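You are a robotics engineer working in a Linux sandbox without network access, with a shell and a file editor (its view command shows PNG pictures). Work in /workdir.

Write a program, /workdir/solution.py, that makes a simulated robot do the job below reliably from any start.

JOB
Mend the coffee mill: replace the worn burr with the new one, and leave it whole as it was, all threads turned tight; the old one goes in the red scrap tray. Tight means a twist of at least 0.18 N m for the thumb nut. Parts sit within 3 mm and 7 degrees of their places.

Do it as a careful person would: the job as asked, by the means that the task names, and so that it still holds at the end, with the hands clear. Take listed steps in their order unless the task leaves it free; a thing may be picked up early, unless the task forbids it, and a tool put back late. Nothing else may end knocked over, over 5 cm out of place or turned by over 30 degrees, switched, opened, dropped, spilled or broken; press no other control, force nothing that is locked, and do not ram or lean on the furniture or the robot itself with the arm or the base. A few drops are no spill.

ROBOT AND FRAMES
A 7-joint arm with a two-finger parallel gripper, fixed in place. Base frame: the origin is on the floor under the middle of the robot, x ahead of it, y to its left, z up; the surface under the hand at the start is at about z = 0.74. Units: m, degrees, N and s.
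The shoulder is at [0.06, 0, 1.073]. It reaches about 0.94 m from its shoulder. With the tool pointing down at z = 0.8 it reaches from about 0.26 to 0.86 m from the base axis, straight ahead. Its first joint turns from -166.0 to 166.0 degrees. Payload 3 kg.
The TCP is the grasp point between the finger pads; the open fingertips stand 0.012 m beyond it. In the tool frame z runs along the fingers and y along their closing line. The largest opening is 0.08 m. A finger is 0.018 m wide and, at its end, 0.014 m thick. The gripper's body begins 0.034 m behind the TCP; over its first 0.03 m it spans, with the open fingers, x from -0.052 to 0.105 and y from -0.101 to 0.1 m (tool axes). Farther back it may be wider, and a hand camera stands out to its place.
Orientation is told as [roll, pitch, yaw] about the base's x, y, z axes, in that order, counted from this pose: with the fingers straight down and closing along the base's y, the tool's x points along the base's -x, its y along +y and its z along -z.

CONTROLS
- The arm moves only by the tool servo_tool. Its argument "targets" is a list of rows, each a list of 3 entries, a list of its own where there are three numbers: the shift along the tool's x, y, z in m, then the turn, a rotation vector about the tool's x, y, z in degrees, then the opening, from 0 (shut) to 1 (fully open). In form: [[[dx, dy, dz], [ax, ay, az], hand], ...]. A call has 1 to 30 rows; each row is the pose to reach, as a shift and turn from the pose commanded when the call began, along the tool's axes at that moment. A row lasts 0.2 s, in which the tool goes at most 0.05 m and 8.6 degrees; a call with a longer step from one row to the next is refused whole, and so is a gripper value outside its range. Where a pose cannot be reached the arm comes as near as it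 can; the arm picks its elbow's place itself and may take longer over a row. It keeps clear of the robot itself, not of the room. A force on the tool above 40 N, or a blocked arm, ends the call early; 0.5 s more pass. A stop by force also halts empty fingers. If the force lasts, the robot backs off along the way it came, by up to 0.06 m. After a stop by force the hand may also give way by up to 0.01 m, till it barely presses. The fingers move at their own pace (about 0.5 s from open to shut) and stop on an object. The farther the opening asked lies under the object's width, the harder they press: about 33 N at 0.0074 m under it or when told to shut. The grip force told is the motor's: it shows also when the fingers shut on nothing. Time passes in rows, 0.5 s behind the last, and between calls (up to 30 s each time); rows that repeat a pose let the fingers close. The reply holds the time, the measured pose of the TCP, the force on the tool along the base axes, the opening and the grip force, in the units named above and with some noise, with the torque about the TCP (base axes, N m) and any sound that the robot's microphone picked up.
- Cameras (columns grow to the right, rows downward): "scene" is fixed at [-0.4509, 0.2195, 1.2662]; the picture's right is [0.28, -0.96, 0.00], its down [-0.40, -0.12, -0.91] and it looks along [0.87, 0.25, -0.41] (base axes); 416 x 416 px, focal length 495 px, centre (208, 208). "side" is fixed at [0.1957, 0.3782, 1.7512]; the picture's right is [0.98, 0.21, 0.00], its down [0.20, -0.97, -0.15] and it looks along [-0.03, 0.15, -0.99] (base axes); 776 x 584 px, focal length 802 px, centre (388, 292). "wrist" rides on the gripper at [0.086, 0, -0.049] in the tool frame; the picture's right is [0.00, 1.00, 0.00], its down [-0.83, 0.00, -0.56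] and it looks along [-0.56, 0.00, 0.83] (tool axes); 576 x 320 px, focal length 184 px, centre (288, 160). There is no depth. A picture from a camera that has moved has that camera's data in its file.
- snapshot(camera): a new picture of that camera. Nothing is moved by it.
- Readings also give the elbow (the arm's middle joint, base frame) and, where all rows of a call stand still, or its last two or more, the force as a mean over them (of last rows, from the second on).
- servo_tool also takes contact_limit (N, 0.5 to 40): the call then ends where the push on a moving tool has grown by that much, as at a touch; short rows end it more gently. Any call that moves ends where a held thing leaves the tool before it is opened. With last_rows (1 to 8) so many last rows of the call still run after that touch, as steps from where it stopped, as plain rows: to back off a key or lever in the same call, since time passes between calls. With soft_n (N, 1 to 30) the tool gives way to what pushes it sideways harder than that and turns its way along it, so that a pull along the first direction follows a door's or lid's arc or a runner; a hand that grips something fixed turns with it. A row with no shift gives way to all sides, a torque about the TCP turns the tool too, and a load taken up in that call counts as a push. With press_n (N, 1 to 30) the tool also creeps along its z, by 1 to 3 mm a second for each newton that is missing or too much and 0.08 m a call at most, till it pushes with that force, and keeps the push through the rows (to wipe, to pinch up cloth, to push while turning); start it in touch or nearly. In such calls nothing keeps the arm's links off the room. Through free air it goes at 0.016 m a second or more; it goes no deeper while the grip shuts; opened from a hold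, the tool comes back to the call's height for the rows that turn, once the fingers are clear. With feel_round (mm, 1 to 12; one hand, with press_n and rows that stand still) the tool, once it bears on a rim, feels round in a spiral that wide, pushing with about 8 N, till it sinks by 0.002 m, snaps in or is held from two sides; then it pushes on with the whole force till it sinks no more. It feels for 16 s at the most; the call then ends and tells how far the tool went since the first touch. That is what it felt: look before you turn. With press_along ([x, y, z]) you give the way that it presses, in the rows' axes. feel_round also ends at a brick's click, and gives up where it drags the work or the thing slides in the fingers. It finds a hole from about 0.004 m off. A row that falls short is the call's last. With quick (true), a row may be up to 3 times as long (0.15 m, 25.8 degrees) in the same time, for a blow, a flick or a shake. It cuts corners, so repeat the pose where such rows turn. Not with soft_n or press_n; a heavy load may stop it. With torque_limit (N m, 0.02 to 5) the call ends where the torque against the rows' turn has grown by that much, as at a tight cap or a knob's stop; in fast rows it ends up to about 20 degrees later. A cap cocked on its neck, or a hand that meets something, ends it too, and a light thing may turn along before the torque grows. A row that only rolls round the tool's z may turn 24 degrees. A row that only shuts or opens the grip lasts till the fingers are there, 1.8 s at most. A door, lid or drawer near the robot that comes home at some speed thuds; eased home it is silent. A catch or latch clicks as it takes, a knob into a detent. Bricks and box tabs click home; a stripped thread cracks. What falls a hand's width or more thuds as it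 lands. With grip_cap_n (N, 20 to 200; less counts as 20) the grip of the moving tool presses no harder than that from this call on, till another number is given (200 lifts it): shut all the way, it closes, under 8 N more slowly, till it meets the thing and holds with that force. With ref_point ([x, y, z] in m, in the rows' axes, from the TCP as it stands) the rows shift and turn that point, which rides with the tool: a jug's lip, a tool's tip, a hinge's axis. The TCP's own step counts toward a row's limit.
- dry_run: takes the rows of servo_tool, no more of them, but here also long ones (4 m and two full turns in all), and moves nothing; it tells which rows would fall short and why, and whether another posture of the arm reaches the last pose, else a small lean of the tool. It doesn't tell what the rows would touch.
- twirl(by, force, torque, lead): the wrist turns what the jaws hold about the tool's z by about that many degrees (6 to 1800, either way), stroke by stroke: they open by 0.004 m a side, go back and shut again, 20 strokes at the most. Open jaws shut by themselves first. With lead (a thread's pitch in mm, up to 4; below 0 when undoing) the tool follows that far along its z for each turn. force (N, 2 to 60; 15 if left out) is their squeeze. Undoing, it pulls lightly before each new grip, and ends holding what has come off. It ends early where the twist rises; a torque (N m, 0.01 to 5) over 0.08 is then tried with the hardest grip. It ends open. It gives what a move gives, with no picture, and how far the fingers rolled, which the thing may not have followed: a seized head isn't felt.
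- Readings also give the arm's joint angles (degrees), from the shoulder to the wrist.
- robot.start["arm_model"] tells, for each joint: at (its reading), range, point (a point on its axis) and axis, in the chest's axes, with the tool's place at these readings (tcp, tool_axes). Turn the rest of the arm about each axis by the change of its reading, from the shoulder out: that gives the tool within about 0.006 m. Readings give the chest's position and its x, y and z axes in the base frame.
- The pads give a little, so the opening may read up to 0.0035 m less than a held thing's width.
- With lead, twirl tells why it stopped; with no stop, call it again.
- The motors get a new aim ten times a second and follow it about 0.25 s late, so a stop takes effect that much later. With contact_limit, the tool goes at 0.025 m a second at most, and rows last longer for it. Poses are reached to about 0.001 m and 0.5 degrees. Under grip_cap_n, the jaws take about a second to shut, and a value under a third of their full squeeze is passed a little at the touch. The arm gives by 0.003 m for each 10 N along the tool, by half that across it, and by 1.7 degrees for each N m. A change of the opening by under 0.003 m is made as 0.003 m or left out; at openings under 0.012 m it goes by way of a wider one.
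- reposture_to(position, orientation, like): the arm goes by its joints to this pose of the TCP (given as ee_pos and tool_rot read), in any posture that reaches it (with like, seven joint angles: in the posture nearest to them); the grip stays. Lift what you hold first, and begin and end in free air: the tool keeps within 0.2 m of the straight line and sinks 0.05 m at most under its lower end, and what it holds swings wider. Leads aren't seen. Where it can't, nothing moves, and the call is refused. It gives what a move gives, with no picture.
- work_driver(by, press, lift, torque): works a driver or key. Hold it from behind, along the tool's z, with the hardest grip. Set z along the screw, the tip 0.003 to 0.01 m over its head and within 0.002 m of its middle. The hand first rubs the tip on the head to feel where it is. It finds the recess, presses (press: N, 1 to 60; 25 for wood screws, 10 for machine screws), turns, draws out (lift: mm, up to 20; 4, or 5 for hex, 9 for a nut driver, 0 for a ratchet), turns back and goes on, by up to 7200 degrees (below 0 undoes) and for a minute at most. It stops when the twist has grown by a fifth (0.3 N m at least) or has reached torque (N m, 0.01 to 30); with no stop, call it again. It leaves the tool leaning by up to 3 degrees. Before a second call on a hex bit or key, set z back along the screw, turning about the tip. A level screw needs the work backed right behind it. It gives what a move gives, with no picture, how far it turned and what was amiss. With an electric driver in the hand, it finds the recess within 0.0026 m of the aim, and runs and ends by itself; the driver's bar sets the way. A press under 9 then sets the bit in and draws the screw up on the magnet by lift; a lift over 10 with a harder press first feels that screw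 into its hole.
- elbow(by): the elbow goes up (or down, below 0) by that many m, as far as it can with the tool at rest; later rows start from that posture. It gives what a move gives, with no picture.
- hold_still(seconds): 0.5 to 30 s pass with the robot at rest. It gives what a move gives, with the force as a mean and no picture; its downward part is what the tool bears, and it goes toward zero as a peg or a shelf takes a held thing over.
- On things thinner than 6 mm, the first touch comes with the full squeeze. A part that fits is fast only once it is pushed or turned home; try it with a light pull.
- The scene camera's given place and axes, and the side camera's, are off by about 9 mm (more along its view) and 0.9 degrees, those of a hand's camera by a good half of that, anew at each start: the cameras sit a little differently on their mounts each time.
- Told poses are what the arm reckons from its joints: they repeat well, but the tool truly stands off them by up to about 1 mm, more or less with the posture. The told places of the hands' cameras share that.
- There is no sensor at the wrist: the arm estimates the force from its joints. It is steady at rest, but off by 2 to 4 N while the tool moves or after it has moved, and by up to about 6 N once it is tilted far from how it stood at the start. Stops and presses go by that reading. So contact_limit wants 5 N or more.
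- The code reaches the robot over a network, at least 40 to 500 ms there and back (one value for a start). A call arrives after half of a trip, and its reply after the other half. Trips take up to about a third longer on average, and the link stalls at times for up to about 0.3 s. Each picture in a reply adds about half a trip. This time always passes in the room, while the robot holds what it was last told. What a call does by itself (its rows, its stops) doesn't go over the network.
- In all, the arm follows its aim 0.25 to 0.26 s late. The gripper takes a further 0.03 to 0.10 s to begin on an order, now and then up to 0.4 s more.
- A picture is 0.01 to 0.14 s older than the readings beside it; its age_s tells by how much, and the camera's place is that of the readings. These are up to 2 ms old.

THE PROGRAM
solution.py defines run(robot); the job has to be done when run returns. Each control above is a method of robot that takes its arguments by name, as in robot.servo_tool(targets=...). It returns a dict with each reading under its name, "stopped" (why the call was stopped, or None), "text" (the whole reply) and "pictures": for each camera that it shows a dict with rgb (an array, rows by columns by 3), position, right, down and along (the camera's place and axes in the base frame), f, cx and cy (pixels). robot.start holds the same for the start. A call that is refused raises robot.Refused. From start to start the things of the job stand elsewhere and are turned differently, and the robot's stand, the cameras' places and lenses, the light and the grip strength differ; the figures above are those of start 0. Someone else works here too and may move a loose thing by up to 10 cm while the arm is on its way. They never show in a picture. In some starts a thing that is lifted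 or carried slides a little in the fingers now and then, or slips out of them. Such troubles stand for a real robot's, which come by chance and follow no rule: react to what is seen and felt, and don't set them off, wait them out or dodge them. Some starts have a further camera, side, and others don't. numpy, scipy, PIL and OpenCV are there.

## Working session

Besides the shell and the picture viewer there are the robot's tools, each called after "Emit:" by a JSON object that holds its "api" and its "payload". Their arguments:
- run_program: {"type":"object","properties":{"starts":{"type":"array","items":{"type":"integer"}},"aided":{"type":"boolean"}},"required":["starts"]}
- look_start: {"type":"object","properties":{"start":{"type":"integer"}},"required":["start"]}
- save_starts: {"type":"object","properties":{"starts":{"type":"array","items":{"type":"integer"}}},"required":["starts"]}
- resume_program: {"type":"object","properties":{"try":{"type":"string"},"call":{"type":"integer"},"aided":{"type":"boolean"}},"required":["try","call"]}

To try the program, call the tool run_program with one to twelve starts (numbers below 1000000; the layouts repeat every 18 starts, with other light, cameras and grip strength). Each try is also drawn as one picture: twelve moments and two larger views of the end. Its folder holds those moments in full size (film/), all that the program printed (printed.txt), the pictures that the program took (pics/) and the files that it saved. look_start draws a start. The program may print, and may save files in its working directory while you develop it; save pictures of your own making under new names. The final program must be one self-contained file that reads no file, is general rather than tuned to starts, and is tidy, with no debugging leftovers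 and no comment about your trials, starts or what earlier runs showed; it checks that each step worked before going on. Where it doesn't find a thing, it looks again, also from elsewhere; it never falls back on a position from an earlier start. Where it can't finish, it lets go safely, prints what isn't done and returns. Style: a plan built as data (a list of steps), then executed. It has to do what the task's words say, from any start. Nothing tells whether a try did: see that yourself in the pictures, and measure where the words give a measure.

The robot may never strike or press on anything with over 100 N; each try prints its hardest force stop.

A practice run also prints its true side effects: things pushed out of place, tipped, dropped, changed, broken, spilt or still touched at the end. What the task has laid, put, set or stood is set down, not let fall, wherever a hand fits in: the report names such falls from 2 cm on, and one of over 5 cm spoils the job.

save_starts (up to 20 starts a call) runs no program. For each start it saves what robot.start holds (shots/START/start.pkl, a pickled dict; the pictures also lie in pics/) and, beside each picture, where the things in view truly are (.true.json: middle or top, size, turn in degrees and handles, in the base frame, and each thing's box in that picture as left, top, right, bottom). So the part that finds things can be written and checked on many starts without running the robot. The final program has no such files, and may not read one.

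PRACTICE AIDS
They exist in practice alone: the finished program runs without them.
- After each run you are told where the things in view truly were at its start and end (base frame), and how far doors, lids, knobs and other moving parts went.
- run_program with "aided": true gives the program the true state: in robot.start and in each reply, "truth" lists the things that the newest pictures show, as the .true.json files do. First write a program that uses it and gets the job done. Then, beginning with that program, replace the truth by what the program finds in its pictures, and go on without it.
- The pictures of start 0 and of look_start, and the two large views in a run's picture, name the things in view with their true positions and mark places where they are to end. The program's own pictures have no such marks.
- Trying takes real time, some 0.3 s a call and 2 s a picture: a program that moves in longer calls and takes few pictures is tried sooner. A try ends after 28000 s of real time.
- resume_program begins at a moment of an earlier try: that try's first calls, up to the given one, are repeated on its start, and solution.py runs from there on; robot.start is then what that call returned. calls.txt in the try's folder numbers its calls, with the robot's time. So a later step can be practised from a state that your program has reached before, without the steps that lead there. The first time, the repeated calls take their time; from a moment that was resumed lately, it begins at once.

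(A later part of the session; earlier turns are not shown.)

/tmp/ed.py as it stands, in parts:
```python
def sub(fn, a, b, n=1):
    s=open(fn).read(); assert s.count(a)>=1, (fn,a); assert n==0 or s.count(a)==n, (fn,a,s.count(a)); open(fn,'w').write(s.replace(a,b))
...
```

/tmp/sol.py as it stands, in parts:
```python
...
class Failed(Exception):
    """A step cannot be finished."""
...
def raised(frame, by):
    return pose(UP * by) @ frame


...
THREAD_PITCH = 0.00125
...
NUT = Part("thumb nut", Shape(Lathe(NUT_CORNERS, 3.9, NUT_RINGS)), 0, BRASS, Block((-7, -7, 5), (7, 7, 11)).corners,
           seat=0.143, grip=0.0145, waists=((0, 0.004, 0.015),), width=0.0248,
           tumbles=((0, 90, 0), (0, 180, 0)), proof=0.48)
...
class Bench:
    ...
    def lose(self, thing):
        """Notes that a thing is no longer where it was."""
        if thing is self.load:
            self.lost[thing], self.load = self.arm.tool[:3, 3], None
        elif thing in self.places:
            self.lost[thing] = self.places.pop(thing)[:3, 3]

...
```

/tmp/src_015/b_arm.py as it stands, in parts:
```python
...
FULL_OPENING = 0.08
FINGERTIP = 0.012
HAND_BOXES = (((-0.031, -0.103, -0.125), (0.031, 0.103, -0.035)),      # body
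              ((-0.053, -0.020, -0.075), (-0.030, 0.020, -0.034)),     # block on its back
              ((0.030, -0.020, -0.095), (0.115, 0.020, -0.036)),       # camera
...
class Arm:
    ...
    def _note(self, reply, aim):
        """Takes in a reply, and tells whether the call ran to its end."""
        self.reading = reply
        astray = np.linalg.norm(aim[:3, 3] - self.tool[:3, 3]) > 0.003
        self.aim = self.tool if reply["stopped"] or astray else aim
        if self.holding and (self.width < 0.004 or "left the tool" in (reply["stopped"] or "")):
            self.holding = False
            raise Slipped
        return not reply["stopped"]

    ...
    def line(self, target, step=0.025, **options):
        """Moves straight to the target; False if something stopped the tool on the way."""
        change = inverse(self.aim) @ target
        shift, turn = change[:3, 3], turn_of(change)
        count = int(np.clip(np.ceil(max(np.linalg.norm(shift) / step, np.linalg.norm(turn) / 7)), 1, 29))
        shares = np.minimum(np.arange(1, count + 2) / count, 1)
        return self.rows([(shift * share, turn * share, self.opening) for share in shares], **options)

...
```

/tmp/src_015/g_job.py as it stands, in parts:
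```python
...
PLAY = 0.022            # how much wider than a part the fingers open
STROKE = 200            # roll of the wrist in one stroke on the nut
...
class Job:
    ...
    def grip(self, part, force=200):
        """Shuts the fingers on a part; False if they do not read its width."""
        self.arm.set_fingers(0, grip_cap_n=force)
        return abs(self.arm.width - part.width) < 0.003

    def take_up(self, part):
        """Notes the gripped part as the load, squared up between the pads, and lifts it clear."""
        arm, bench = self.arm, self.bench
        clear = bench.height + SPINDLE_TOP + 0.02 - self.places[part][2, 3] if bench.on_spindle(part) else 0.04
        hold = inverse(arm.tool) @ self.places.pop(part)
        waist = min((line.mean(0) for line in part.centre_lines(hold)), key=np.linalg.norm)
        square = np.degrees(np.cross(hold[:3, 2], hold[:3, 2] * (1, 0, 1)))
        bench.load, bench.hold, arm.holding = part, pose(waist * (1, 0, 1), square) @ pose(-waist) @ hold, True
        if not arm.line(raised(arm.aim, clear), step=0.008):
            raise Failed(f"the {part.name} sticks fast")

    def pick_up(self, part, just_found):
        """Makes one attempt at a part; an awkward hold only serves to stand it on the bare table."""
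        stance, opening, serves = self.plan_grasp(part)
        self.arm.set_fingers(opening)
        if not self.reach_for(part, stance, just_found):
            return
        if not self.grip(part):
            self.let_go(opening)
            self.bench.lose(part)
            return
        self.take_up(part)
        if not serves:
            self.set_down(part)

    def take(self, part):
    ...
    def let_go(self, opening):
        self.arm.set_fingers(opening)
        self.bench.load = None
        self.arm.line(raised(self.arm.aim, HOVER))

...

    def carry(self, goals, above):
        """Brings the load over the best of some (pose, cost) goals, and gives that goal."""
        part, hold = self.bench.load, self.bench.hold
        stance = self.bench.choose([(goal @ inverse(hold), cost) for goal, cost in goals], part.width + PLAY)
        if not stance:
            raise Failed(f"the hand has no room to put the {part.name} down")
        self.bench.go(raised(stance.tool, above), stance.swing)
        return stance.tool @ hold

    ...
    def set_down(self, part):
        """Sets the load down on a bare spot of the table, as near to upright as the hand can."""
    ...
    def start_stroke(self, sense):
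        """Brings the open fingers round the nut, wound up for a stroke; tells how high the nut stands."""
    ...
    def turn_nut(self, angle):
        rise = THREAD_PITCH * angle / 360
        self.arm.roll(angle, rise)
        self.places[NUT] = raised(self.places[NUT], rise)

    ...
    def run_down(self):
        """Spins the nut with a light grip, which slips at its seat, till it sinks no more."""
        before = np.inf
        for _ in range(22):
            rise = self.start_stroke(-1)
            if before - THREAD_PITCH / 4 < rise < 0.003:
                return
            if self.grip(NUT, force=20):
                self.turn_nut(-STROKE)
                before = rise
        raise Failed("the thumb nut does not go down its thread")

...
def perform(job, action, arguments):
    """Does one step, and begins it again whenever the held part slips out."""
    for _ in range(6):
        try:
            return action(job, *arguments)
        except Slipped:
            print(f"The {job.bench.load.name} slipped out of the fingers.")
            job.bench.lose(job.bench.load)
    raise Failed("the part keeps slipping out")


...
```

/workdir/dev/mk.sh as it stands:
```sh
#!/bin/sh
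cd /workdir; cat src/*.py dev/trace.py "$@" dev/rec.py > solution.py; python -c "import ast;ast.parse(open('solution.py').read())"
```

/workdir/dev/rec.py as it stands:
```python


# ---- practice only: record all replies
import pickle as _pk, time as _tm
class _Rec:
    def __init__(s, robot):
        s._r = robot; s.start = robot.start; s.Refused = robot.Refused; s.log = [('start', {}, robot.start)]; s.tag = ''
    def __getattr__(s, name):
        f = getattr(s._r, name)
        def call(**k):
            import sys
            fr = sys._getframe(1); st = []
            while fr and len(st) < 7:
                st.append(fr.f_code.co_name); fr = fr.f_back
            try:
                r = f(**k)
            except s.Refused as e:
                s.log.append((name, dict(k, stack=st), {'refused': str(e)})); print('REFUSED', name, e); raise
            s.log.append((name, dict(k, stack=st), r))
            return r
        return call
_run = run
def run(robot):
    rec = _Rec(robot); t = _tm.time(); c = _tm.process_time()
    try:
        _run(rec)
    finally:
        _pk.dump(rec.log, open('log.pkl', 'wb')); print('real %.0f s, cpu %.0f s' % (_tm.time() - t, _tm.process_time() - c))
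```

```bash
cd /workdir; cat /tmp/ed.py; cat > /tmp/e1.py <<'E'
import sys; sys.path.insert(0,'/tmp')
from ed import *
sub('b_arm.py','''FINGERTIP = 0.012
''','''FINGERTIP = 0.012
EMPTY = 0.009           # an opening under which the fingers hold nothing, or only the spindle
''')
sub('b_arm.py','self.width < 0.004 or','self.width < EMPTY or')
sub('g_job.py','''squared up between the pads, and lifts it clear."""''','''squared up between the pads, and lifts it clear; False if it sticks."""''')
sub('g_job.py','''        if not arm.line(raised(arm.aim, clear), step=0.008):
            raise Failed(f"the {part.name} sticks fast")
''','''        if not arm.line(raised(arm.aim, clear), step=0.008, contact_limit=20):
            self.give_up(part)
        return bench.load is part
''')
sub('g_job.py','''            self.let_go(opening)
            self.bench.lose(part)
            return
        self.take_up(part)
        if not serves:
            self.set_down(part)
''','''            self.let_go(opening)
            self.bench.lose(part)
        elif self.take_up(part) and not serves:
            self.set_down(part)
''')
sub('g_job.py','''    def carry(self, goals, above):''','''    def give_up(self, part):
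        """Takes the open hand away from a part that will have to be looked for again."""
        self.bench.lose(part)
        self.let_go(part.width + PLAY)

    def carry(self, goals, above):''')
sub('g_job.py','''            job.bench.lose(job.bench.load)
''','''            job.give_up(job.bench.load)
''')
sub('g_job.py','''        before = np.inf
        for _ in range(22):
            rise = self.start_stroke(-1)
            if before - THREAD_PITCH / 4 < rise < 0.003:
                return
            if self.grip(NUT, force=20):
                self.turn_nut(-STROKE)
                before = rise
''','''        rises = [np.inf, np.inf]
        for _ in range(22):
            rise = self.start_stroke(-1)
            if rises[-2] - 0.6 * THREAD_PITCH < rise < 0.003:
                return
            if self.grip(NUT, force=20):
                self.turn_nut(-STROKE)
                rises.append(rise)
''')
sub('g_job.py','till it sinks no more."""','till two strokes hardly sink it."""')
E
python /tmp/e1.py; diff -r /tmp/src_015 src; grep -h "SLIP" runs/01[0-5]_*/printed.txt | cut -c1-140
```

```text
def sub(fn, a, b, n=1):
    s=open(fn).read(); assert s.count(a)>=1, (fn,a); assert n==0 or s.count(a)==n, (fn,a,s.count(a)); open(fn,'w').write(s.replace(a,b))
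def between(fn,a,b,new):
    s=open(fn).read(); i=s.index(a); j=s.index(b,i); open(fn,'w').write(s[:i]+new+s[j:])
  SLIP crank at 0.215 from mill, z 0.140 clock 347.9 TRUE c[0.13, 0.467, 0.757] t125 y-26.0
  SLIP new burr at 0.155 from mill, z 0.192 clock 300.2 TRUE c[0.514, 0.399, 0.757] t93 y-21.0
  SLIP crank at 0.052 from mill, z 0.188 clock 603.9 TRUE c[0.394, 0.595, 0.757] t76 y46.0
  SLIP new burr at 0.158 from mill, z 0.175 clock 725.2 TRUE c[0.222, 0.575, 0.762] t0 y105.0
  SLIP new burr at 0.165 from mill, z 0.167 clock 318.8 TRUE c[0.018, 0.32, 0.321] t130 y1.0
  SLIP crank at 0.000 from mill, z 0.190 clock 203.9 TRUE c[0.661, -0.409, 0.853] t88 y-45.0
  SLIP crank at 0.000 from mill, z 0.189 clock 212.4 TRUE c[0.583, 0.532, 0.772] t152 y-175.0
  SLIP new burr at 0.155 from mill, z 0.193 clock 302.9 TRUE c[0.375, 0.62, 0.762] t0 y81.0Traceback (most recent call last):
  File "/tmp/e1.py", line 3, in <module>
    sub('b_arm.py','''FINGERTIP = 0.012
    ~~~^^^^^^^^^^^^^^^^^^^^^^^^^^^^^^^^
    ''','''FINGERTIP = 0.012
    ^^^^^^^^^^^^^^^^^^^^^^^^
    EMPTY = 0.009           # an opening under which the fingers hold nothing, or only the spindle
    ^^^^^^^^^^^^^^^^^^^^^^^^^^^^^^^^^^^^^^^^^^^^^^^^^^^^^^^^^^^^^^^^^^^^^^^^^^^^^^^^^^^^^^^^^^^^^^
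    ''')
    ^^^^
  File "/tmp/ed.py", line 2, in sub
    s=open(fn).read(); assert s.count(a)>=1, (fn,a); assert n==0 or s.count(a)==n, (fn,a,s.count(a)); open(fn,'w').write(s.replace(a,b))
      ~~~~^^^^
FileNotFoundError: [Errno 2] No such file or directory: 'b_arm.py'
```

```bash
cd /workdir/src; python /tmp/e1.py; cd ..; diff -r /tmp/src_015 src; grep -n "slipped\|SLIP" runs/015_start4[25]/printed.txt runs/014_start41/printed.txt | cut -c1-140; ls runs/015_start42; cat runs/015_start42/*.txt | grep -i -n "side\|dropp" | head
```

```text
diff -r /tmp/src_015/b_arm.py src/b_arm.py
6a7
> EMPTY = 0.009           # an opening under which the fingers hold nothing, or only the spindle
134c135
<         if self.holding and (self.width < 0.004 or "left the tool" in (reply["stopped"] or "")):
---
>         if self.holding and (self.width < EMPTY or "left the tool" in (reply["stopped"] or "")):
diff -r /tmp/src_015/g_job.py src/g_job.py
102c102
<         """Notes the gripped part as the load, squared up between the pads, and lifts it clear."""
---
>         """Notes the gripped part as the load, squared up between the pads, and lifts it clear; False if it sticks."""
109,110c109,111
<         if not arm.line(raised(arm.aim, clear), step=0.008):
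<             raise Failed(f"the {part.name} sticks fast")
---
>         if not arm.line(raised(arm.aim, clear), step=0.008, contact_limit=20):
>             self.give_up(part)
>         return bench.load is part
121,123c122
<             return
<         self.take_up(part)
<         if not serves:
---
>         elif self.take_up(part) and not serves:
149a149,153
>     def give_up(self, part):
>         """Takes the open hand away from a part that will have to be looked for again."""
>         self.bench.lose(part)
>         self.let_go(part.width + PLAY)
> 
314,315c318,319
<         """Spins the nut with a light grip, which slips at its seat, till it sinks no more."""
<         before = np.inf
---
>         """Spins the nut with a light grip, which slips at its seat, till two strokes hardly sink it."""
>         rises = [np.inf, np.inf]
318c322
<             if before - THREAD_PITCH / 4 < rise < 0.003:
---
>             if rises[-2] - 0.6 * THREAD_PITCH < rise < 0.003:
322c326
<                 before = rise
---
>                 rises.append(rise)
397c401
<             job.bench.lose(job.bench.load)
---
>             job.give_up(job.bench.load)
runs/015_start42/printed.txt:13:The crank slipped out of the fingers.
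runs/015_start42/printed.txt:14:  SLIP crank at 0.000 from mill, z 0.189 clock 212.4 TRUE c[0.583, 0.532, 0.772] t152 y-175.0
runs/015_start45/printed.txt:26:The new burr slipped out of the fingers.
runs/015_start45/printed.txt:27:  SLIP new burr at 0.155 from mill, z 0.193 clock 302.9 TRUE c[0.375, 0.62, 0.762] t0 y81.0
runs/014_start41/printed.txt:14:The crank slipped out of the fingers.
runs/014_start41/printed.txt:15:  SLIP crank at 0.000 from mill, z 0.190 clock 203.9 TRUE c[0.661, -0.409, 0.853] t88 y-45.0
calls.txt
film
film.png
log.pkl
pics
printed.txt
solution.py
```

```bash
cd /workdir; sh dev/mk.sh; rm -rf /tmp/src_016; cp -r src /tmp/src_016
```

```text
(no output)
```

Emit:
{"api": "run_program", "payload": {"starts": [49,42,53,54,55,56,57,58,59,60,61,62], "aided": true}}

```text
start 49: the program ran to its end; ended at 997 s after 313 calls; force stops 0; side effects: none; picture: runs/016_start49/film.png
truly, at the start (base frame, m): new burr middle [0.25, 0.574, 0.762], turned 71.0 degrees; mill crank middle [0.451, 0.61, 0.882], turned 15.0 degrees; thumb nut middle [0.417, 0.601, 0.89], turned -45.0 degrees; worn burr middle [0.417, 0.601, 0.844], turned -45.0 degrees; scrap top [0.551, 0.527, 0.744], turned 50.0 degrees; red scrap tray middle [0.551, 0.527, 0.75], turned 50.0 degrees
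truly, at the end (base frame, m): new burr middle [0.402, 0.602, 0.855], turned 136.0 degrees; mill crank middle [0.422, 0.445, 0.755], turned 135.0 degrees; thumb nut middle [0.235, 0.702, 0.747], turned 14.0 degrees; worn burr middle [0.552, 0.526, 0.766], turned 7.0 degrees; scrap top [0.551, 0.527, 0.744], turned 50.0 degrees; red scrap tray middle [0.551, 0.527, 0.75], turned 50.0 degrees; fermenting jar leaflet middle [0.605, 0.818, 0.873], turned 135.0 degrees
 ('(0.3949 0.5921 0.8365 t33 y60)', array([0.4017, 0.6025, 0.8553])) TRUE c[0.402, 0.603, 0.855] t33 y142.0
  plan_grasp None
  plan_grasp stance 0.021 sw0 lean6 [0.405 0.608 0.873]
  grip missed 0.0270
  examine new burr [(0.69, 33), (0.33, 0), (0.3, 98)] ('(0.3949 0.5918 0.8363 t33 y60)', array([0.4015, 0.6021, 0.8552])) TRUE c[0.402, 0.602, 0.855] t33 y138.0
  plan_grasp None
  plan_grasp stance 0.021 sw0 lean6 [0.405 0.608 0.873]
  grip missed 0.0267
  examine new burr [(0.67, 32), (0.45, 160), (0.31, 0)] ('(0.3952 0.5913 0.8358 t32 y60)', array([0.4015, 0.6016, 0.8548])) TRUE c[0.402, 0.602, 0.855] t32 y135.0
  plan_grasp None
  plan_grasp stance 0.022 sw0 lean6 [0.405 0.607 0.873]
  grip missed 0.0267
  examine new burr [(0.69, 32), (0.34, 98), (0.31, 0)] ('(0.3952 0.5916 0.8365 t32 y60)', array([0.4015, 0.6018, 0.8555])) TRUE c[0.402, 0.602, 0.855] t32 y135.0
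  plan_grasp None
  plan_grasp stance 0.022 sw0 lean6 [0.405 0.608 0.874]
  grip missed 0.0267
  examine new burr [(0.69, 32), (0.33, 98), (0.29, 68)] ('(0.3956 0.5918 0.8358 t32 y60)', array([0.4017, 0.6018, 0.855 ])) TRUE c[0.402, 0.602, 0.855] t31 y135.0
  plan_grasp None
  plan_grasp stance 0.023 sw0 lean3 [0.405 0.607 0.873]
  grip missed 0.0267
  examine new burr [(0.7, 32), (0.3, 0), (0.29, 98)] ('(0.3956 0.5918 0.8356 t32 y60)', array([0.4018, 0.6019, 0.8547])) TRUE c[0.402, 0.602, 0.855] t31 y136.0
  plan_grasp None
  plan_grasp stance 0.023 sw0 lean6 [0.405 0.608 0.873]
  grip missed 0.0267
  examine new burr [(0.69, 31), (0.3, 0), (0.29, 98)] ('(0.3959 0.5920 0.8358 t31 y60)', array([0.4018, 0.6021, 0.855 ])) TRUE c[0.402, 0.602, 0.855] t31 y135.0
  plan_grasp None
  plan_grasp stance 0.023 sw0 lean3 [0.405 0.607 0.873]
  grip missed 0.0267
  examine new burr [(0.69, 31), (0.29, 0), (0.28, 97)] ('(0.3959 0.5919 0.8360 t31 y60)', array([0.4018, 0.6019, 0.8553])) TRUE c[0.402, 0.602, 0.855] t31 y136.0
  plan_grasp None
  plan_grasp stance 0.022 sw0 lean3 [0.405 0.607 0.874]
  grip missed 0.0267
  examine new burr [(0.68, 31), (0.31, 0), (0.29, 97)] ('(0.3962 0.5921 0.8357 t31 y60)', array([0.4021, 0.602 , 0.855 ])) TRUE c[0.402, 0.602, 0.855] t31 y136.0
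  plan_grasp None
  plan_grasp stance 0.021 sw0 lean3 [0.405 0.607 0.873]
  grip missed 0.0267
Stopped, as the new burr could not be taken. Not done: put the new burr on; put the crank on; put the thumb nut on; run the thumb nut down; tighten the thumb nut; check the mill; check the scrap tray.

# withdraw 993.1 real 6574 s, cpu 3897 s

start 42: the program ran to its end; ended at 864 s after 408 calls; force stops 0; side effects: none; picture: runs/016_start42/film.png
truly, at the start (base frame, m): new burr middle [0.225, 0.574, 0.762], turned 106.0 degrees; mill crank middle [0.415, 0.575, 0.882], turned 15.0 degrees; thumb nut middle [0.382, 0.566, 0.89], turned -45.0 degrees; worn burr middle [0.382, 0.566, 0.844], turned -45.0 degrees; scrap top [0.4, 0.427, 0.744], turned 54.0 degrees
truly, at the end (base frame, m): new burr middle [0.382, 0.565, 0.844], turned -150.0 degrees; mill crank middle [0.415, 0.574, 0.882], turned 14.0 degrees; thumb nut middle [0.382, 0.566, 0.89], turned -49.0 degrees; worn burr middle [0.386, 0.409, 0.766], turned -109.0 degrees; scrap top [0.4, 0.426, 0.744], turned 54.0 degrees; red scrap tray middle [0.4, 0.426, 0.75], turned 54.0 degrees
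, 0), (0.26, 0), (0.21, 0)] (0.2244 0.5737 0.7397 t0 y-0) 
  carry stance 0.020 sw0 lean0 [0.382 0.566 0.864]
  hold moved [-0.1 -0.3 -0.4] [ 0.2  0.2 -0. ]
  short 3.0 (goal tilt 0)
  felt z0.1276  it sank and bears again, or is held from 
  on spindle new burr 0.8 

# put_on crank 424.0   plan_grasp stance 0.009 sw0 lean-10 [0.55  0.522 0.755]
  spot crank [(0.81, 0), (0.38, 0), (0.32, 0)] (0.5516 0.5212 0.7397 t0 y120) 
The crank slipped out of the fingers.
  SLIP crank at 0.118 from mill, z 0.208 clock 449.0 TRUE c[0.484, 0.465, 0.753] t82 y148.0
  lying crank [(0.7, 90), (0.54, 90), (0.51, 73)] (0.5051 0.4329 0.7509 t90 y148)
  examine crank [(0.69, 90), (0.54, 73), (0.41, 0)] ('(0.5050 0.4332 0.7509 t90 y148)', array([0.4832, 0.4651, 0.7509])) TRUE c[0.483, 0.464, 0.751] t90 y148.0
  plan_grasp None
  plan_grasp stance 0.074 sw0 lean-24 [0.514 0.447 0.757]
  carry stance 0.090 sw0 lean48 [0.553 0.52  0.761]
REFUSED reposture_to it found no way there; nothing moved
  hold moved [0.4 0.1 0.5] [ 0.   0.8 -0. ]
  short 1.5 (goal tilt 18)
  examine crank [(0.74, 0), (0.27, 73), (0.25, 73)] ('(0.5538 0.5204 0.7397 t0 y-121)', array([0.5357, 0.49  , 0.7552])) TRUE c[0.536, 0.49, 0.755] t0 y-121.0
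  plan_grasp stance 0.023 sw0 lean-0 [0.554 0.52  0.754]
  spot crank [(0.84, 0), (0.22, 0), (0.19, 0)] (0.5534 0.5203 0.7397 t0 y-121) 
  hold moved [ 0.3 -0.   0.4] [-0.1 -0.1  0.1]
  short 14.4 (goal tilt 0)
  felt z0.1415  it sank and bears again, or is held from 
  on spindle crank 0.1 -3.8
  plan_grasp stance 0.011 sw0 lean-0 [0.382 0.566 0.881]
  on spindle crank -0.2 -2.9
  hold moved [ 0.6  0.  -0.8] [-0.1  4.4 -0. ]
  short 0.0 (goal tilt 0)
  on spindle crank 0.1 0.0

# put_on thumb nut 671.6   plan_grasp stance 0.000 sw0 lean-0 [0.258 0.702 0.754]
  spot thumb nut [(0.87, 0), (0.08, 0), (0.01, 0)] (0.2579 0.7021 0.7397 t0 y0) 
  carry stance 0.000 sw0 lean0 [0.382 0.566 0.904]
  hold moved [ 0.3 -0.1  0.4] [-0.  0.  0.]
  short -0.3 (goal tilt 0)
  on spindle thumb nut 6.7 

# run_down 695.8 7.8 6.8 6.4 5.6 4.7 4.2 3.6 2.7 2.1 1.5 1.0 0.3 0.3 -0.0 
# tighten 831.7 -0.1 47742247772227
# check_mill 852.4   on spindle thumb nut 0.0 
  on spindle crank -0.2 0.0

# check_scrap worn burr 855.1   spot scrap tray [(0.84, 0), (0.34, 0), (0.3, 0)] (0.3994 0.4296 0.7397 t0 y54) 
  spot worn burr [(0.87, 0), (0.32, 0), (0.18, 0)] (0.3859 0.4089 0.7437 t0 y0) 
The mill has its new burr, and the worn one is in the scrap tray.

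# withdraw 859.5 real 2384 s, cpu 356 s

start 53: the program ran to its end; ended at 737 s after 319 calls; force stops 0; side effects: none; picture: runs/016_start53/film.png
truly, at the start (base frame, m): new burr middle [0.291, 0.536, 0.762], turned -163.0 degrees; mill crank middle [0.451, 0.61, 0.882], turned 15.0 degrees; thumb nut middle [0.417, 0.601, 0.89], turned -45.0 degrees; worn burr middle [0.417, 0.601, 0.844], turned -45.0 degrees; scrap top [0.285, 0.753, 0.744], turned 5.0 degrees
truly, at the end (base frame, m): new burr middle [0.417, 0.601, 0.844], turned -59.0 degrees; mill crank middle [0.45, 0.61, 0.882], turned 15.0 degrees; thumb nut middle [0.417, 0.601, 0.89], turned -132.0 degrees; worn burr middle [0.285, 0.756, 0.766], turned -12.0 degrees; scrap top [0.285, 0.753, 0.744], turned 5.0 degrees; red scrap tray middle [0.285, 0.753, 0.75], turned 5.0 degrees; tower ring middle [0.085, 0.827, 0.75], turned -45.0 degrees; tower ring middle [0.209, 0.951, 0.75], turned -45.0 degrees; fermenting jar leaflet middle [0.605, 0.818, 0.873], turned 135.0 degrees; amber coffee chamber middle [0.032, 0.972, 0.773], turned -45.0 degrees
0.2, 0), (0.18, 0)] (0.2901 0.5347 0.7401 t0 y0) 

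# take thumb nut 46.5 -0.1 0.7 1.4 2.0 2.8 3.5 4.1 4.7 5.6 6.3 7.0 
# park thumb nut 211.7   carry stance 0.003 sw0 lean-0 [0.458 0.429 0.754]
  short 0.8 (goal tilt 0)

# park crank 235.7   plan_grasp stance 0.011 sw0 lean-0 [0.418 0.601 0.882]
  on spindle crank -1.0 0.8
  carry stance 0.007 sw0 lean0 [0.566 0.525 0.755]
  hold moved [ 0.2  0.2 -1.3] [-0.1  3.6 -0.3]
  short -0.3 (goal tilt 0)

# scrap worn burr 274.2   plan_grasp stance 0.020 sw0 lean-0 [0.418 0.601 0.865]
  on spindle worn burr -1.6 
  carry stance 0.000 sw0 lean-0 [0.285 0.755 0.787]
  hold moved [-0.7  0.1 -1.3] [-0.1 -0.  -0. ]
  spot scrap tray [(0.89, 0), (0.28, 0), (0.22, 0)] (0.2870 0.7542 0.7401 t0 y5) 
  short -0.5 (goal tilt 0)

# put_on new burr 312.5   plan_grasp stance 0.000 sw0 lean-0 [0.29  0.535 0.783]
  spot new burr [(0.51, 0), (0.2, 0), (0.19, 0)] (0.2907 0.5355 0.7401 t0 y0) 
  grip missed 0.0000
  lying new burr [(0.63, 0), (0.4, 98), (0.3, 98)] (0.2432 0.6141 0.7401 t0 y0)
  examine new burr [(0.65, 0), (0.18, 98), (0.17, 98)] ('(0.2439 0.6138 0.7401 t0 y0)', array([0.2439, 0.6138, 0.7626])) TRUE c[0.244, 0.614, 0.762] t0 y-163.0
  plan_grasp stance 0.000 sw0 lean-0 [0.244 0.614 0.783]
  spot new burr [(0.42, 0), (0.16, 0), (0.15, 0)] (0.2449 0.6143 0.7401 t0 y-0) 
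  carry stance 0.020 sw0 lean-0 [0.418 0.6   0.865]
  short 0.2 (goal tilt 0)
  on spindle new burr 1.2 

# put_on crank 438.7   plan_grasp stance 0.009 sw0 lean-10 [0.566 0.525 0.756]
  spot crank [(0.82, 0), (0.33, 0), (0.3, 0)] (0.5666 0.5245 0.7401 t0 y104) 
  hold moved [-0.1 -0.3 -0.1] [ 0.1 -0.   0.4]
  short -0.3 (goal tilt 0)
  on spindle crank 2.5 1.7

# put_on thumb nut 505.1   plan_grasp stance 0.000 sw0 lean-0 [0.458 0.429 0.755]
  spot thumb nut [(0.88, 0), (0.22, 0), (0.03, 0)] (0.4587 0.4293 0.7401 t0 y0) 
  carry stance 0.000 sw0 lean0 [0.418 0.6   0.904]
  short 0.7 (goal tilt 0)
  felt z0.1648  it sank and bears again, or is held from 
  on spindle thumb nut 7.3 

# run_down 540.7 8.3 7.6 6.9 6.3 5.6 4.9 3.7 2.7 2.3 1.4 0.9 0.3 0.2 
# tighten 695.2 0.3 884148884148
# check_mill 721.2   on spindle thumb nut 0.1 
  on spindle crank -0.8 0.9

# check_scrap worn burr 724.7   spot scrap tray [(0.87, 0), (0.25, 0), (0.19, 0)] (0.2873 0.7535 0.7401 t0 y3) 
  spot worn burr [(0.74, 0), (0.24, 0), (0.0, 0)] (0.2855 0.7548 0.7441 t0 y-0) 
The mill has its new burr, and the worn one is in the scrap tray.

# withdraw 731.2 real 1780 s, cpu 184 s

start 54: the program ran to its end; ended at 1200 s after 466 calls; force stops 0; side effects: none; picture: runs/016_start54/film.png
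truly, at the start (base frame, m): new burr middle [0.363, 0.62, 0.762], turned -120.0 degrees; mill crank middle [0.221, 0.574, 0.882], turned -75.0 degrees; thumb nut middle [0.212, 0.608, 0.89], turned -135.0 degrees; worn burr middle [0.212, 0.608, 0.844], turned -135.0 degrees; scrap top [0.086, 0.515, 0.744], turned -53.0 degrees; fermenting jar leaflet middle [0.429, 0.42, 0.873], turned 45.0 degrees; red scrap tray middle [0.086, 0.515, 0.75], turned -53.0 degrees
truly, at the end (base frame, m): new burr middle [0.212, 0.609, 0.844], turned 0.0 degrees; mill crank middle [0.221, 0.575, 0.882], turned -75.0 degrees; thumb nut middle [0.212, 0.608, 0.89], turned -77.0 degrees; worn burr middle [0.083, 0.512, 0.766], turned -143.0 degrees; scrap top [0.085, 0.515, 0.744], turned -53.0 degrees; red scrap tray middle [0.085, 0.515, 0.75], turned -53.0 degrees; fermenting jar leaflet middle [0.428, 0.421, 0.873], turned 45.0 degrees
8, 0.751] t90 y-164.0
  plan_grasp None
  plan_grasp stance 0.102 sw0 lean-15 [0.085 0.692 0.76 ]
  carry stance 0.111 sw0 lean54 [0.111 0.665 0.766]
  hold moved [2.3 0.1 3.4] [-0.2  5.   0.1]
  short 3.6 (goal tilt 21)
  examine crank [(0.57, 0), (0.53, 1), (0.31, 73)] ('(0.1452 0.7264 0.7399 t0 y-118)', array([0.1286, 0.6952, 0.7554])) TRUE c[0.129, 0.696, 0.755] t0 y-118.0
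  plan_grasp stance 0.044 sw0 lean-10 [0.145 0.726 0.756]
  spot crank [(0.81, 0), (0.34, 0), (0.13, 0)] (0.1457 0.7266 0.7399 t0 y-118) 
  carry stance 0.023 sw0 lean-10 [0.153 0.408 0.756]
  short 0.2 (goal tilt 0)

# scrap worn burr 839.6   plan_grasp stance 0.020 sw0 lean-0 [0.213 0.608 0.865]
  on spindle worn burr 0.9 
  carry stance 0.000 sw0 lean-0 [0.084 0.512 0.787]
  hold moved [-0.3  0.4 -0.5] [-0.2 -0.   0. ]
  spot scrap tray [(0.81, 0), (0.37, 0), (0.28, 0)] (0.0867 0.5135 0.7399 t0 y127) 
  short 1.0 (goal tilt 0)

# put_on new burr 872.0   plan_grasp stance 0.002 sw0 lean-0 [0.364 0.62  0.783]
  spot new burr [(0.62, 0), (0.14, 0), (0.13, 0)] (0.3641 0.6209 0.7399 t0 y0) 
  carry stance 0.020 sw0 lean-0 [0.213 0.608 0.865]
  hold moved [-0.4  0.2 -0.6] [-0.1 -0.1 -0. ]
  short 0.7 (goal tilt 0)
  felt z0.1252  it sank and bears again, or is held from 
  on spindle new burr 1.0 

# put_on crank 910.9   plan_grasp stance 0.017 sw0 lean-0 [0.153 0.408 0.754]
  spot crank [(0.67, 0), (0.24, 0), (0.0, 0)] (0.1519 0.4070 0.7399 t0 y30) 
  short 0.2 (goal tilt 0)
  on spindle crank 3.2 0.6

# put_on thumb nut 949.8   plan_grasp stance 0.005 sw0 lean-0 [0.033 0.62  0.754]
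  spot thumb nut [(0.82, 0), (0.03, 0), (0.0, 0)] (0.0316 0.6204 0.7399 t0 y-0) 
  carry stance 0.000 sw0 lean0 [0.213 0.608 0.904]
  hold moved [-0.6 -0.  -1.1] [-0.   0.2 -0. ]
  short 1.7 (goal tilt 0)
  felt z0.1650  it sank and bears again, or is held from 
  on spindle thumb nut 7.0 

# run_down 984.3 8.0 7.3 6.8 5.9 5.4 4.7 3.5 3.0 2.3 1.9 0.9 0.2 0.4 
# tighten 1125.2 0.2 2226774224776224
# check_mill 1151.7   on spindle thumb nut None 
  examine thumb nut [(0.52, 0), (0.49, 6), (0.24, 27)] ('(0.2129 0.6075 0.8842 t0 y0)', array([0.2129, 0.6075, 0.8917])) TRUE c[0.212, 0.608, 0.89] t0 y-77.0
  on spindle crank 0.7 -0.2

# check_scrap worn burr 1169.9   spot scrap tray [(0.78, 0), (0.36, 0), (0.31, 0)] (0.0831 0.5134 0.7399 t0 y127) 
  spot worn burr [(0.57, 0)] (0.0829 0.5121 0.7439 t0 y-0) 
The mill has its new burr, and the worn one is in the scrap tray.

# withdraw 1195.5 real 4342 s, cpu 1169 s

start 55: the program ran to its end; ended at 972 s after 273 calls; force stops 0; side effects: cm crank on the floor; picture: runs/016_start55/film.png
truly, at the start (base frame, m): new burr middle [0.348, 0.66, 0.762], turned 91.0 degrees; mill crank middle [0.557, 0.575, 0.882], turned 15.0 degrees; thumb nut middle [0.523, 0.566, 0.89], turned -45.0 degrees; worn burr middle [0.523, 0.566, 0.844], turned -45.0 degrees; scrap top [0.581, 0.413, 0.744], turned 24.0 degrees
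truly, at the end (base frame, m): new burr middle [0.524, 0.566, 0.844], turned -180.0 degrees; mill crank middle [0.397, 0.232, 0.01], turned 106.0 degrees; thumb nut middle [0.356, 0.566, 0.747], turned -60.0 degrees; worn burr middle [0.58, 0.413, 0.766], turned -7.0 degrees; scrap top [0.581, 0.413, 0.744], turned 24.0 degrees; tower ring middle [0.191, 0.792, 0.75], turned -45.0 degrees; drip funnel middle [0.071, 0.87, 0.748], turned -45.0 degrees; tower ring middle [0.315, 0.916, 0.75], turned -45.0 degrees
 lean-0 [0.524 0.565 0.882]
  on spindle crank -0.2 0.1
  carry stance 0.027 sw0 lean0 [0.472 0.397 0.754]
  hold moved [ 0.7  0.2 -0.6] [-0.   4.1 -0.3]
  short -0.4 (goal tilt 0)

# scrap worn burr 229.3   plan_grasp stance 0.020 sw0 lean-0 [0.524 0.565 0.865]
  on spindle worn burr 0.0 
  carry stance 0.000 sw0 lean0 [0.58  0.412 0.787]
  hold moved [0.3 0.2 0.4] [-0.1  0.1 -0. ]
  spot scrap tray [(0.79, 0), (0.26, 0), (0.16, 0)] (0.5823 0.4108 0.7400 t0 y22) 
  short -0.6 (goal tilt 0)

# put_on new burr 259.7   plan_grasp stance 0.000 sw0 lean-0 [0.349 0.659 0.783]
  spot new burr [(0.59, 0), (0.23, 0), (0.18, 0)] (0.3484 0.6591 0.7400 t0 y0) 
  carry stance 0.020 sw0 lean0 [0.524 0.565 0.865]
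  hold moved [0.4 0.1 0.6] [-0.1  0.1  0. ]
  short -0.6 (goal tilt 0)
  on spindle new burr 0.4 

# put_on crank 292.3   plan_grasp stance 0.034 sw0 lean10 [0.472 0.397 0.756]
  spot crank [(0.77, 0), (0.33, 0), (0.24, 0)] (0.4727 0.3960 0.7400 t0 y105) 
The crank slipped out of the fingers.
  SLIP crank at 0.175 from mill, z 0.154 clock 321.4 TRUE c[0.411, 0.33, 0.57] t66 y-105.0
  lying crank [(0.26, 73), (0.19, 73), (0.15, 73)] (0.5233 0.4860 0.7500 t73 y135)
  examine crank [(0.18, 90), (0.16, 1), (0.14, 0)] NO TRUE c[0.397, 0.232, 0.01] t168 y106.0
  lying crank [(0.35, 90), (0.32, 90), (0.27, 168)] (0.5878 0.5462 0.7512 t90 y-135)
  lying crank [(0.44, 90), (0.29, 168), (0.27, 73)] (0.5801 0.5382 0.7512 t90 y-135)
  lying crank [(0.33, 73), (0.33, 90), (0.32, 90)] (0.3923 0.8843 0.7500 t73 y103)
  lying crank [(0.36, 90), (0.29, 73), (0.2, 73)] (0.4914 0.6145 0.7512 t90 y-135)
  lying crank [(0.24, 168), (0.23, 73), (0.21, 168)] (0.5217 0.4755 0.7865 t168 y131)
  lying crank [(0.25, 0), (0.25, 0), (0.24, 73)] (0.7054 0.3892 0.7400 t0 y40)
  lying crank [(0.23, 90), (0.22, 168), (0.22, 168)] (0.6946 0.3739 0.7512 t90 y36)
  lying crank [(0.22, 73), (0.21, 90), (0.2, 0)] (0.8260 0.6877 0.7500 t73 y13)
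  lying crank [(0.46, 0), (0.35, 73), (0.35, 73)] (0.4125 0.9673 0.7400 t0 y135)
  examine crank [(0.34, 27), (0.32, 73), (0.29, 90)] NO TRUE c[0.397, 0.232, 0.01] t168 y106.0
  lying crank [(0.39, 73), (0.38, 73), (0.37, 73)] (0.2716 0.8056 0.7500 t73 y-114)
  lying crank [(0.34, 73), (0.31, 73), (0.3, 90)] (0.2466 0.7278 0.7500 t73 y-175)
Stopped, as the crank is nowhere to be seen. Not done: put the crank on; put the thumb nut on; run the thumb nut down; tighten the thumb nut; check the mill; check the scrap tray.

# withdraw 939.7 real 4404 s, cpu 1773 s

start 56: the program ran to its end; ended at 741 s after 219 calls; force stops 0; side effects: none; picture: runs/016_start56/film.png
truly, at the start (base frame, m): new burr middle [0.542, 0.48, 0.762], turned 87.0 degrees; mill crank middle [0.416, 0.504, 0.882], turned 15.0 degrees; thumb nut middle [0.382, 0.495, 0.89], turned -45.0 degrees; worn burr middle [0.382, 0.495, 0.844], turned -45.0 degrees; scrap top [0.444, 0.337, 0.744], turned 11.0 degrees; red scrap tray middle [0.444, 0.337, 0.75], turned 11.0 degrees
truly, at the end (base frame, m): new burr middle [0.542, 0.48, 0.762], turned 87.0 degrees; mill crank middle [0.336, 0.519, 0.82], turned -39.0 degrees; thumb nut middle [0.32, 0.665, 0.747], turned -137.0 degrees; worn burr middle [0.382, 0.495, 0.844], turned -39.0 degrees; scrap top [0.444, 0.337, 0.744], turned 11.0 degrees; tower ring middle [0.05, 0.721, 0.75], turned -45.0 degrees; amber coffee chamber middle [-0.004, 0.866, 0.773], turned -45.0 degrees; tower ring middle [0.173, 0.845, 0.75], turned -45.0 degrees; drip funnel middle [-0.071, 0.799, 0.748], turned -45.0 degrees; small carafe middle [0.071, 0.94, 0.776], turned -45.0 degrees

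# survey 0.0   spot mill [(0.71, 0), (0.34, 0), (0.34, 0)] (0.3827 0.5010 0.7400 t0 y46) 
  spot leaflet stand [(0.86, 0), (0.53, 0), (0.43, 0)] (0.5659 0.7110 0.7398 t0 y46) 
  spot scrap tray [(0.81, 0), (0.33, 0), (0.3, 0)] (0.4467 0.3388 0.7398 t0 y12) 
  spot new burr [(0.61, 0), (0.32, 0), (0.24, 0)] (0.5415 0.4816 0.7398 t0 y0) 

# take thumb nut 43.2 -0.3 0.1 1.0 1.7 2.3 3.2 3.8 4.5 5.1 5.8 6.4 
# park thumb nut 189.0   carry stance 0.000 sw0 lean0 [0.317 0.663 0.755]
  hold moved [ 3.2 -0.1  4.2] [ 0.   2.9 -0. ]
  short 0.5 (goal tilt 0)

# park crank 209.1   plan_grasp stance 0.011 sw0 lean-0 [0.381 0.495 0.881]
  on spindle crank -1.6 0.3
  carry stance 0.000 sw0 lean-0 [0.213 0.559 0.754]
The crank slipped out of the fingers.
  SLIP crank at 0.061 from mill, z 0.179 clock 236.1 TRUE c[0.338, 0.518, 0.821] t106 y-41.0
  lying crank [(0.21, 168), (0.19, 90), (0.14, 73)] (0.3718 0.4286 0.7863 t168 y130)
  examine crank [(0.15, 2), (0.13, 3), (0.09, 0)] NO TRUE c[0.336, 0.519, 0.82] t112 y-39.0
  lying crank [(0.33, 73), (0.31, 90), (0.29, 73)] (0.3721 0.4252 0.7498 t73 y137)
  lying crank [(0.37, 73), (0.34, 90), (0.32, 90)] (0.4385 0.4662 0.7498 t73 y-135)
  lying crank [(0.36, 90), (0.36, 73), (0.32, 73)] (0.4085 0.5519 0.7510 t90 y-40)
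  lying crank [(0.23, 73), (0.23, 168), (0.22, 90)] (0.4440 0.5322 0.7498 t73 y138)
  lying crank [(0.35, 73), (0.35, 73), (0.34, 73)] (0.1206 0.7112 0.7498 t73 y115)
  lying crank [(0.21, 90), (0.19, 73), (0.19, 168)] (0.4678 0.2265 0.7510 t90 y-130)
  lying crank [(0.22, 168), (0.22, 168), (0.22, 168)] (0.6028 0.3591 0.7863 t168 y47)
  lying crank [(0.38, 73), (0.38, 73), (0.37, 73)] (0.2600 0.8677 0.7498 t73 y-118)
  lying crank [(0.36, 90), (0.36, 90), (0.35, 90)] (0.1356 0.7455 0.7510 t90 y-116)
Stopped, as the crank is nowhere to be seen. Not done: lay the crank aside; stand the worn burr in the scrap tray; put the new burr on; put the crank on; put the thumb nut on; run the thumb nut down; tighten the thumb nut; check the mill; check the scrap tray.

# withdraw 707.5 real 3957 s, cpu 1553 s

start 57: the program ran to its end; ended at 683 s after 317 calls; force stops 0; side effects: none; picture: runs/016_start57/film.png
truly, at the start (base frame, m): new burr middle [0.554, -0.684, 0.762], turned -97.0 degrees; mill crank middle [0.575, -0.557, 0.882], turned -75.0 degrees; thumb nut middle [0.566, -0.523, 0.89], turned -135.0 degrees; worn burr middle [0.566, -0.523, 0.844], turned -135.0 degrees; scrap top [0.407, -0.519, 0.744], turned -47.0 degrees; red scrap tray middle [0.407, -0.519, 0.75], turned -47.0 degrees
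truly, at the end (base frame, m): new burr middle [0.565, -0.523, 0.844], turned -157.0 degrees; mill crank middle [0.574, -0.557, 0.882], turned -77.0 degrees; thumb nut middle [0.566, -0.523, 0.89], turned 101.0 degrees; worn burr middle [0.41, -0.518, 0.766], turned 88.0 degrees; scrap top [0.407, -0.519, 0.744], turned -47.0 degrees; red scrap tray middle [0.407, -0.519, 0.75], turned -47.0 degrees
82 -0.5271 0.7400 t0 y46) 
  spot leaflet stand [(0.89, 0), (0.5, 0), (0.5, 0)] (0.7818 -0.7104 0.7400 t0 y-44) 
  spot scrap tray [(0.77, 0), (0.49, 0), (0.23, 0)] (0.4087 -0.5184 0.7400 t0 y133) 
  spot new burr [(0.46, 0), (0.29, 0), (0.25, 0)] (0.5551 -0.6850 0.7400 t0 y-0) 

# take thumb nut 49.8 -0.1 0.5 1.2 1.9 2.6 3.1 4.0 4.5 5.3 6.3 6.7 
# park thumb nut 210.1   carry stance 0.000 sw0 lean-0 [ 0.63  -0.356  0.755]
  hold moved [0.2 0.1 0.4] [-0.  -0.1 -0. ]
  short -0.5 (goal tilt 0)

# park crank 231.7   plan_grasp stance 0.011 sw0 lean-0 [ 0.566 -0.524  0.882]
  on spindle crank -1.1 0.5
  carry stance 0.014 sw0 lean-0 [ 0.69  -0.368  0.754]
  hold moved [ 0.1 -0.4 -1.3] [0.2 3.6 0.6]
  short -0.1 (goal tilt 0)

# scrap worn burr 269.1   plan_grasp stance 0.020 sw0 lean-0 [ 0.566 -0.524  0.865]
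  on spindle worn burr 0.6 
  carry stance 0.000 sw0 lean-0 [ 0.409 -0.518  0.787]
  spot scrap tray [(0.8, 0), (0.23, 0), (0.13, 0)] (0.4070 -0.5190 0.7400 t0 y133) 
  short 0.5 (goal tilt 0)

# put_on new burr 307.8   plan_grasp stance 0.036 sw60 lean20 [ 0.555 -0.685  0.785]
  spot new burr [(0.73, 0), (0.27, 0), (0.23, 0)] (0.5538 -0.6849 0.7400 t0 y-0) 
  carry stance 0.017 sw0 lean20 [ 0.566 -0.524  0.867]
  short 69.7 (goal tilt 0)
  felt z0.1277  it sank and bears again, or is held from 
  on spindle new burr -1.4 

# put_on crank 385.1   plan_grasp stance 0.009 sw0 lean-0 [ 0.69  -0.368  0.755]
  spot crank [(0.8, 0), (0.34, 0), (0.29, 0)] (0.6896 -0.3692 0.7400 t0 y-0) 
  hold moved [-0.1  0.1 -0.3] [-0.   0.6 -0.4]
  short 0.5 (goal tilt 0)
  felt z0.1416  it sank and bears again, or is held from 
  on spindle crank -1.3 1.1

# put_on thumb nut 433.4   plan_grasp stance 0.000 sw0 lean-0 [ 0.63  -0.356  0.755]
  spot thumb nut [(0.89, 0), (0.18, 0), (0.09, 0)] (0.6309 -0.3566 0.7400 t0 y0) 
  carry stance 0.000 sw0 lean0 [ 0.566 -0.524  0.904]
  hold moved [ 0.4 -0.   0.7] [-0.   0.2  0. ]
  short -0.1 (goal tilt 0)
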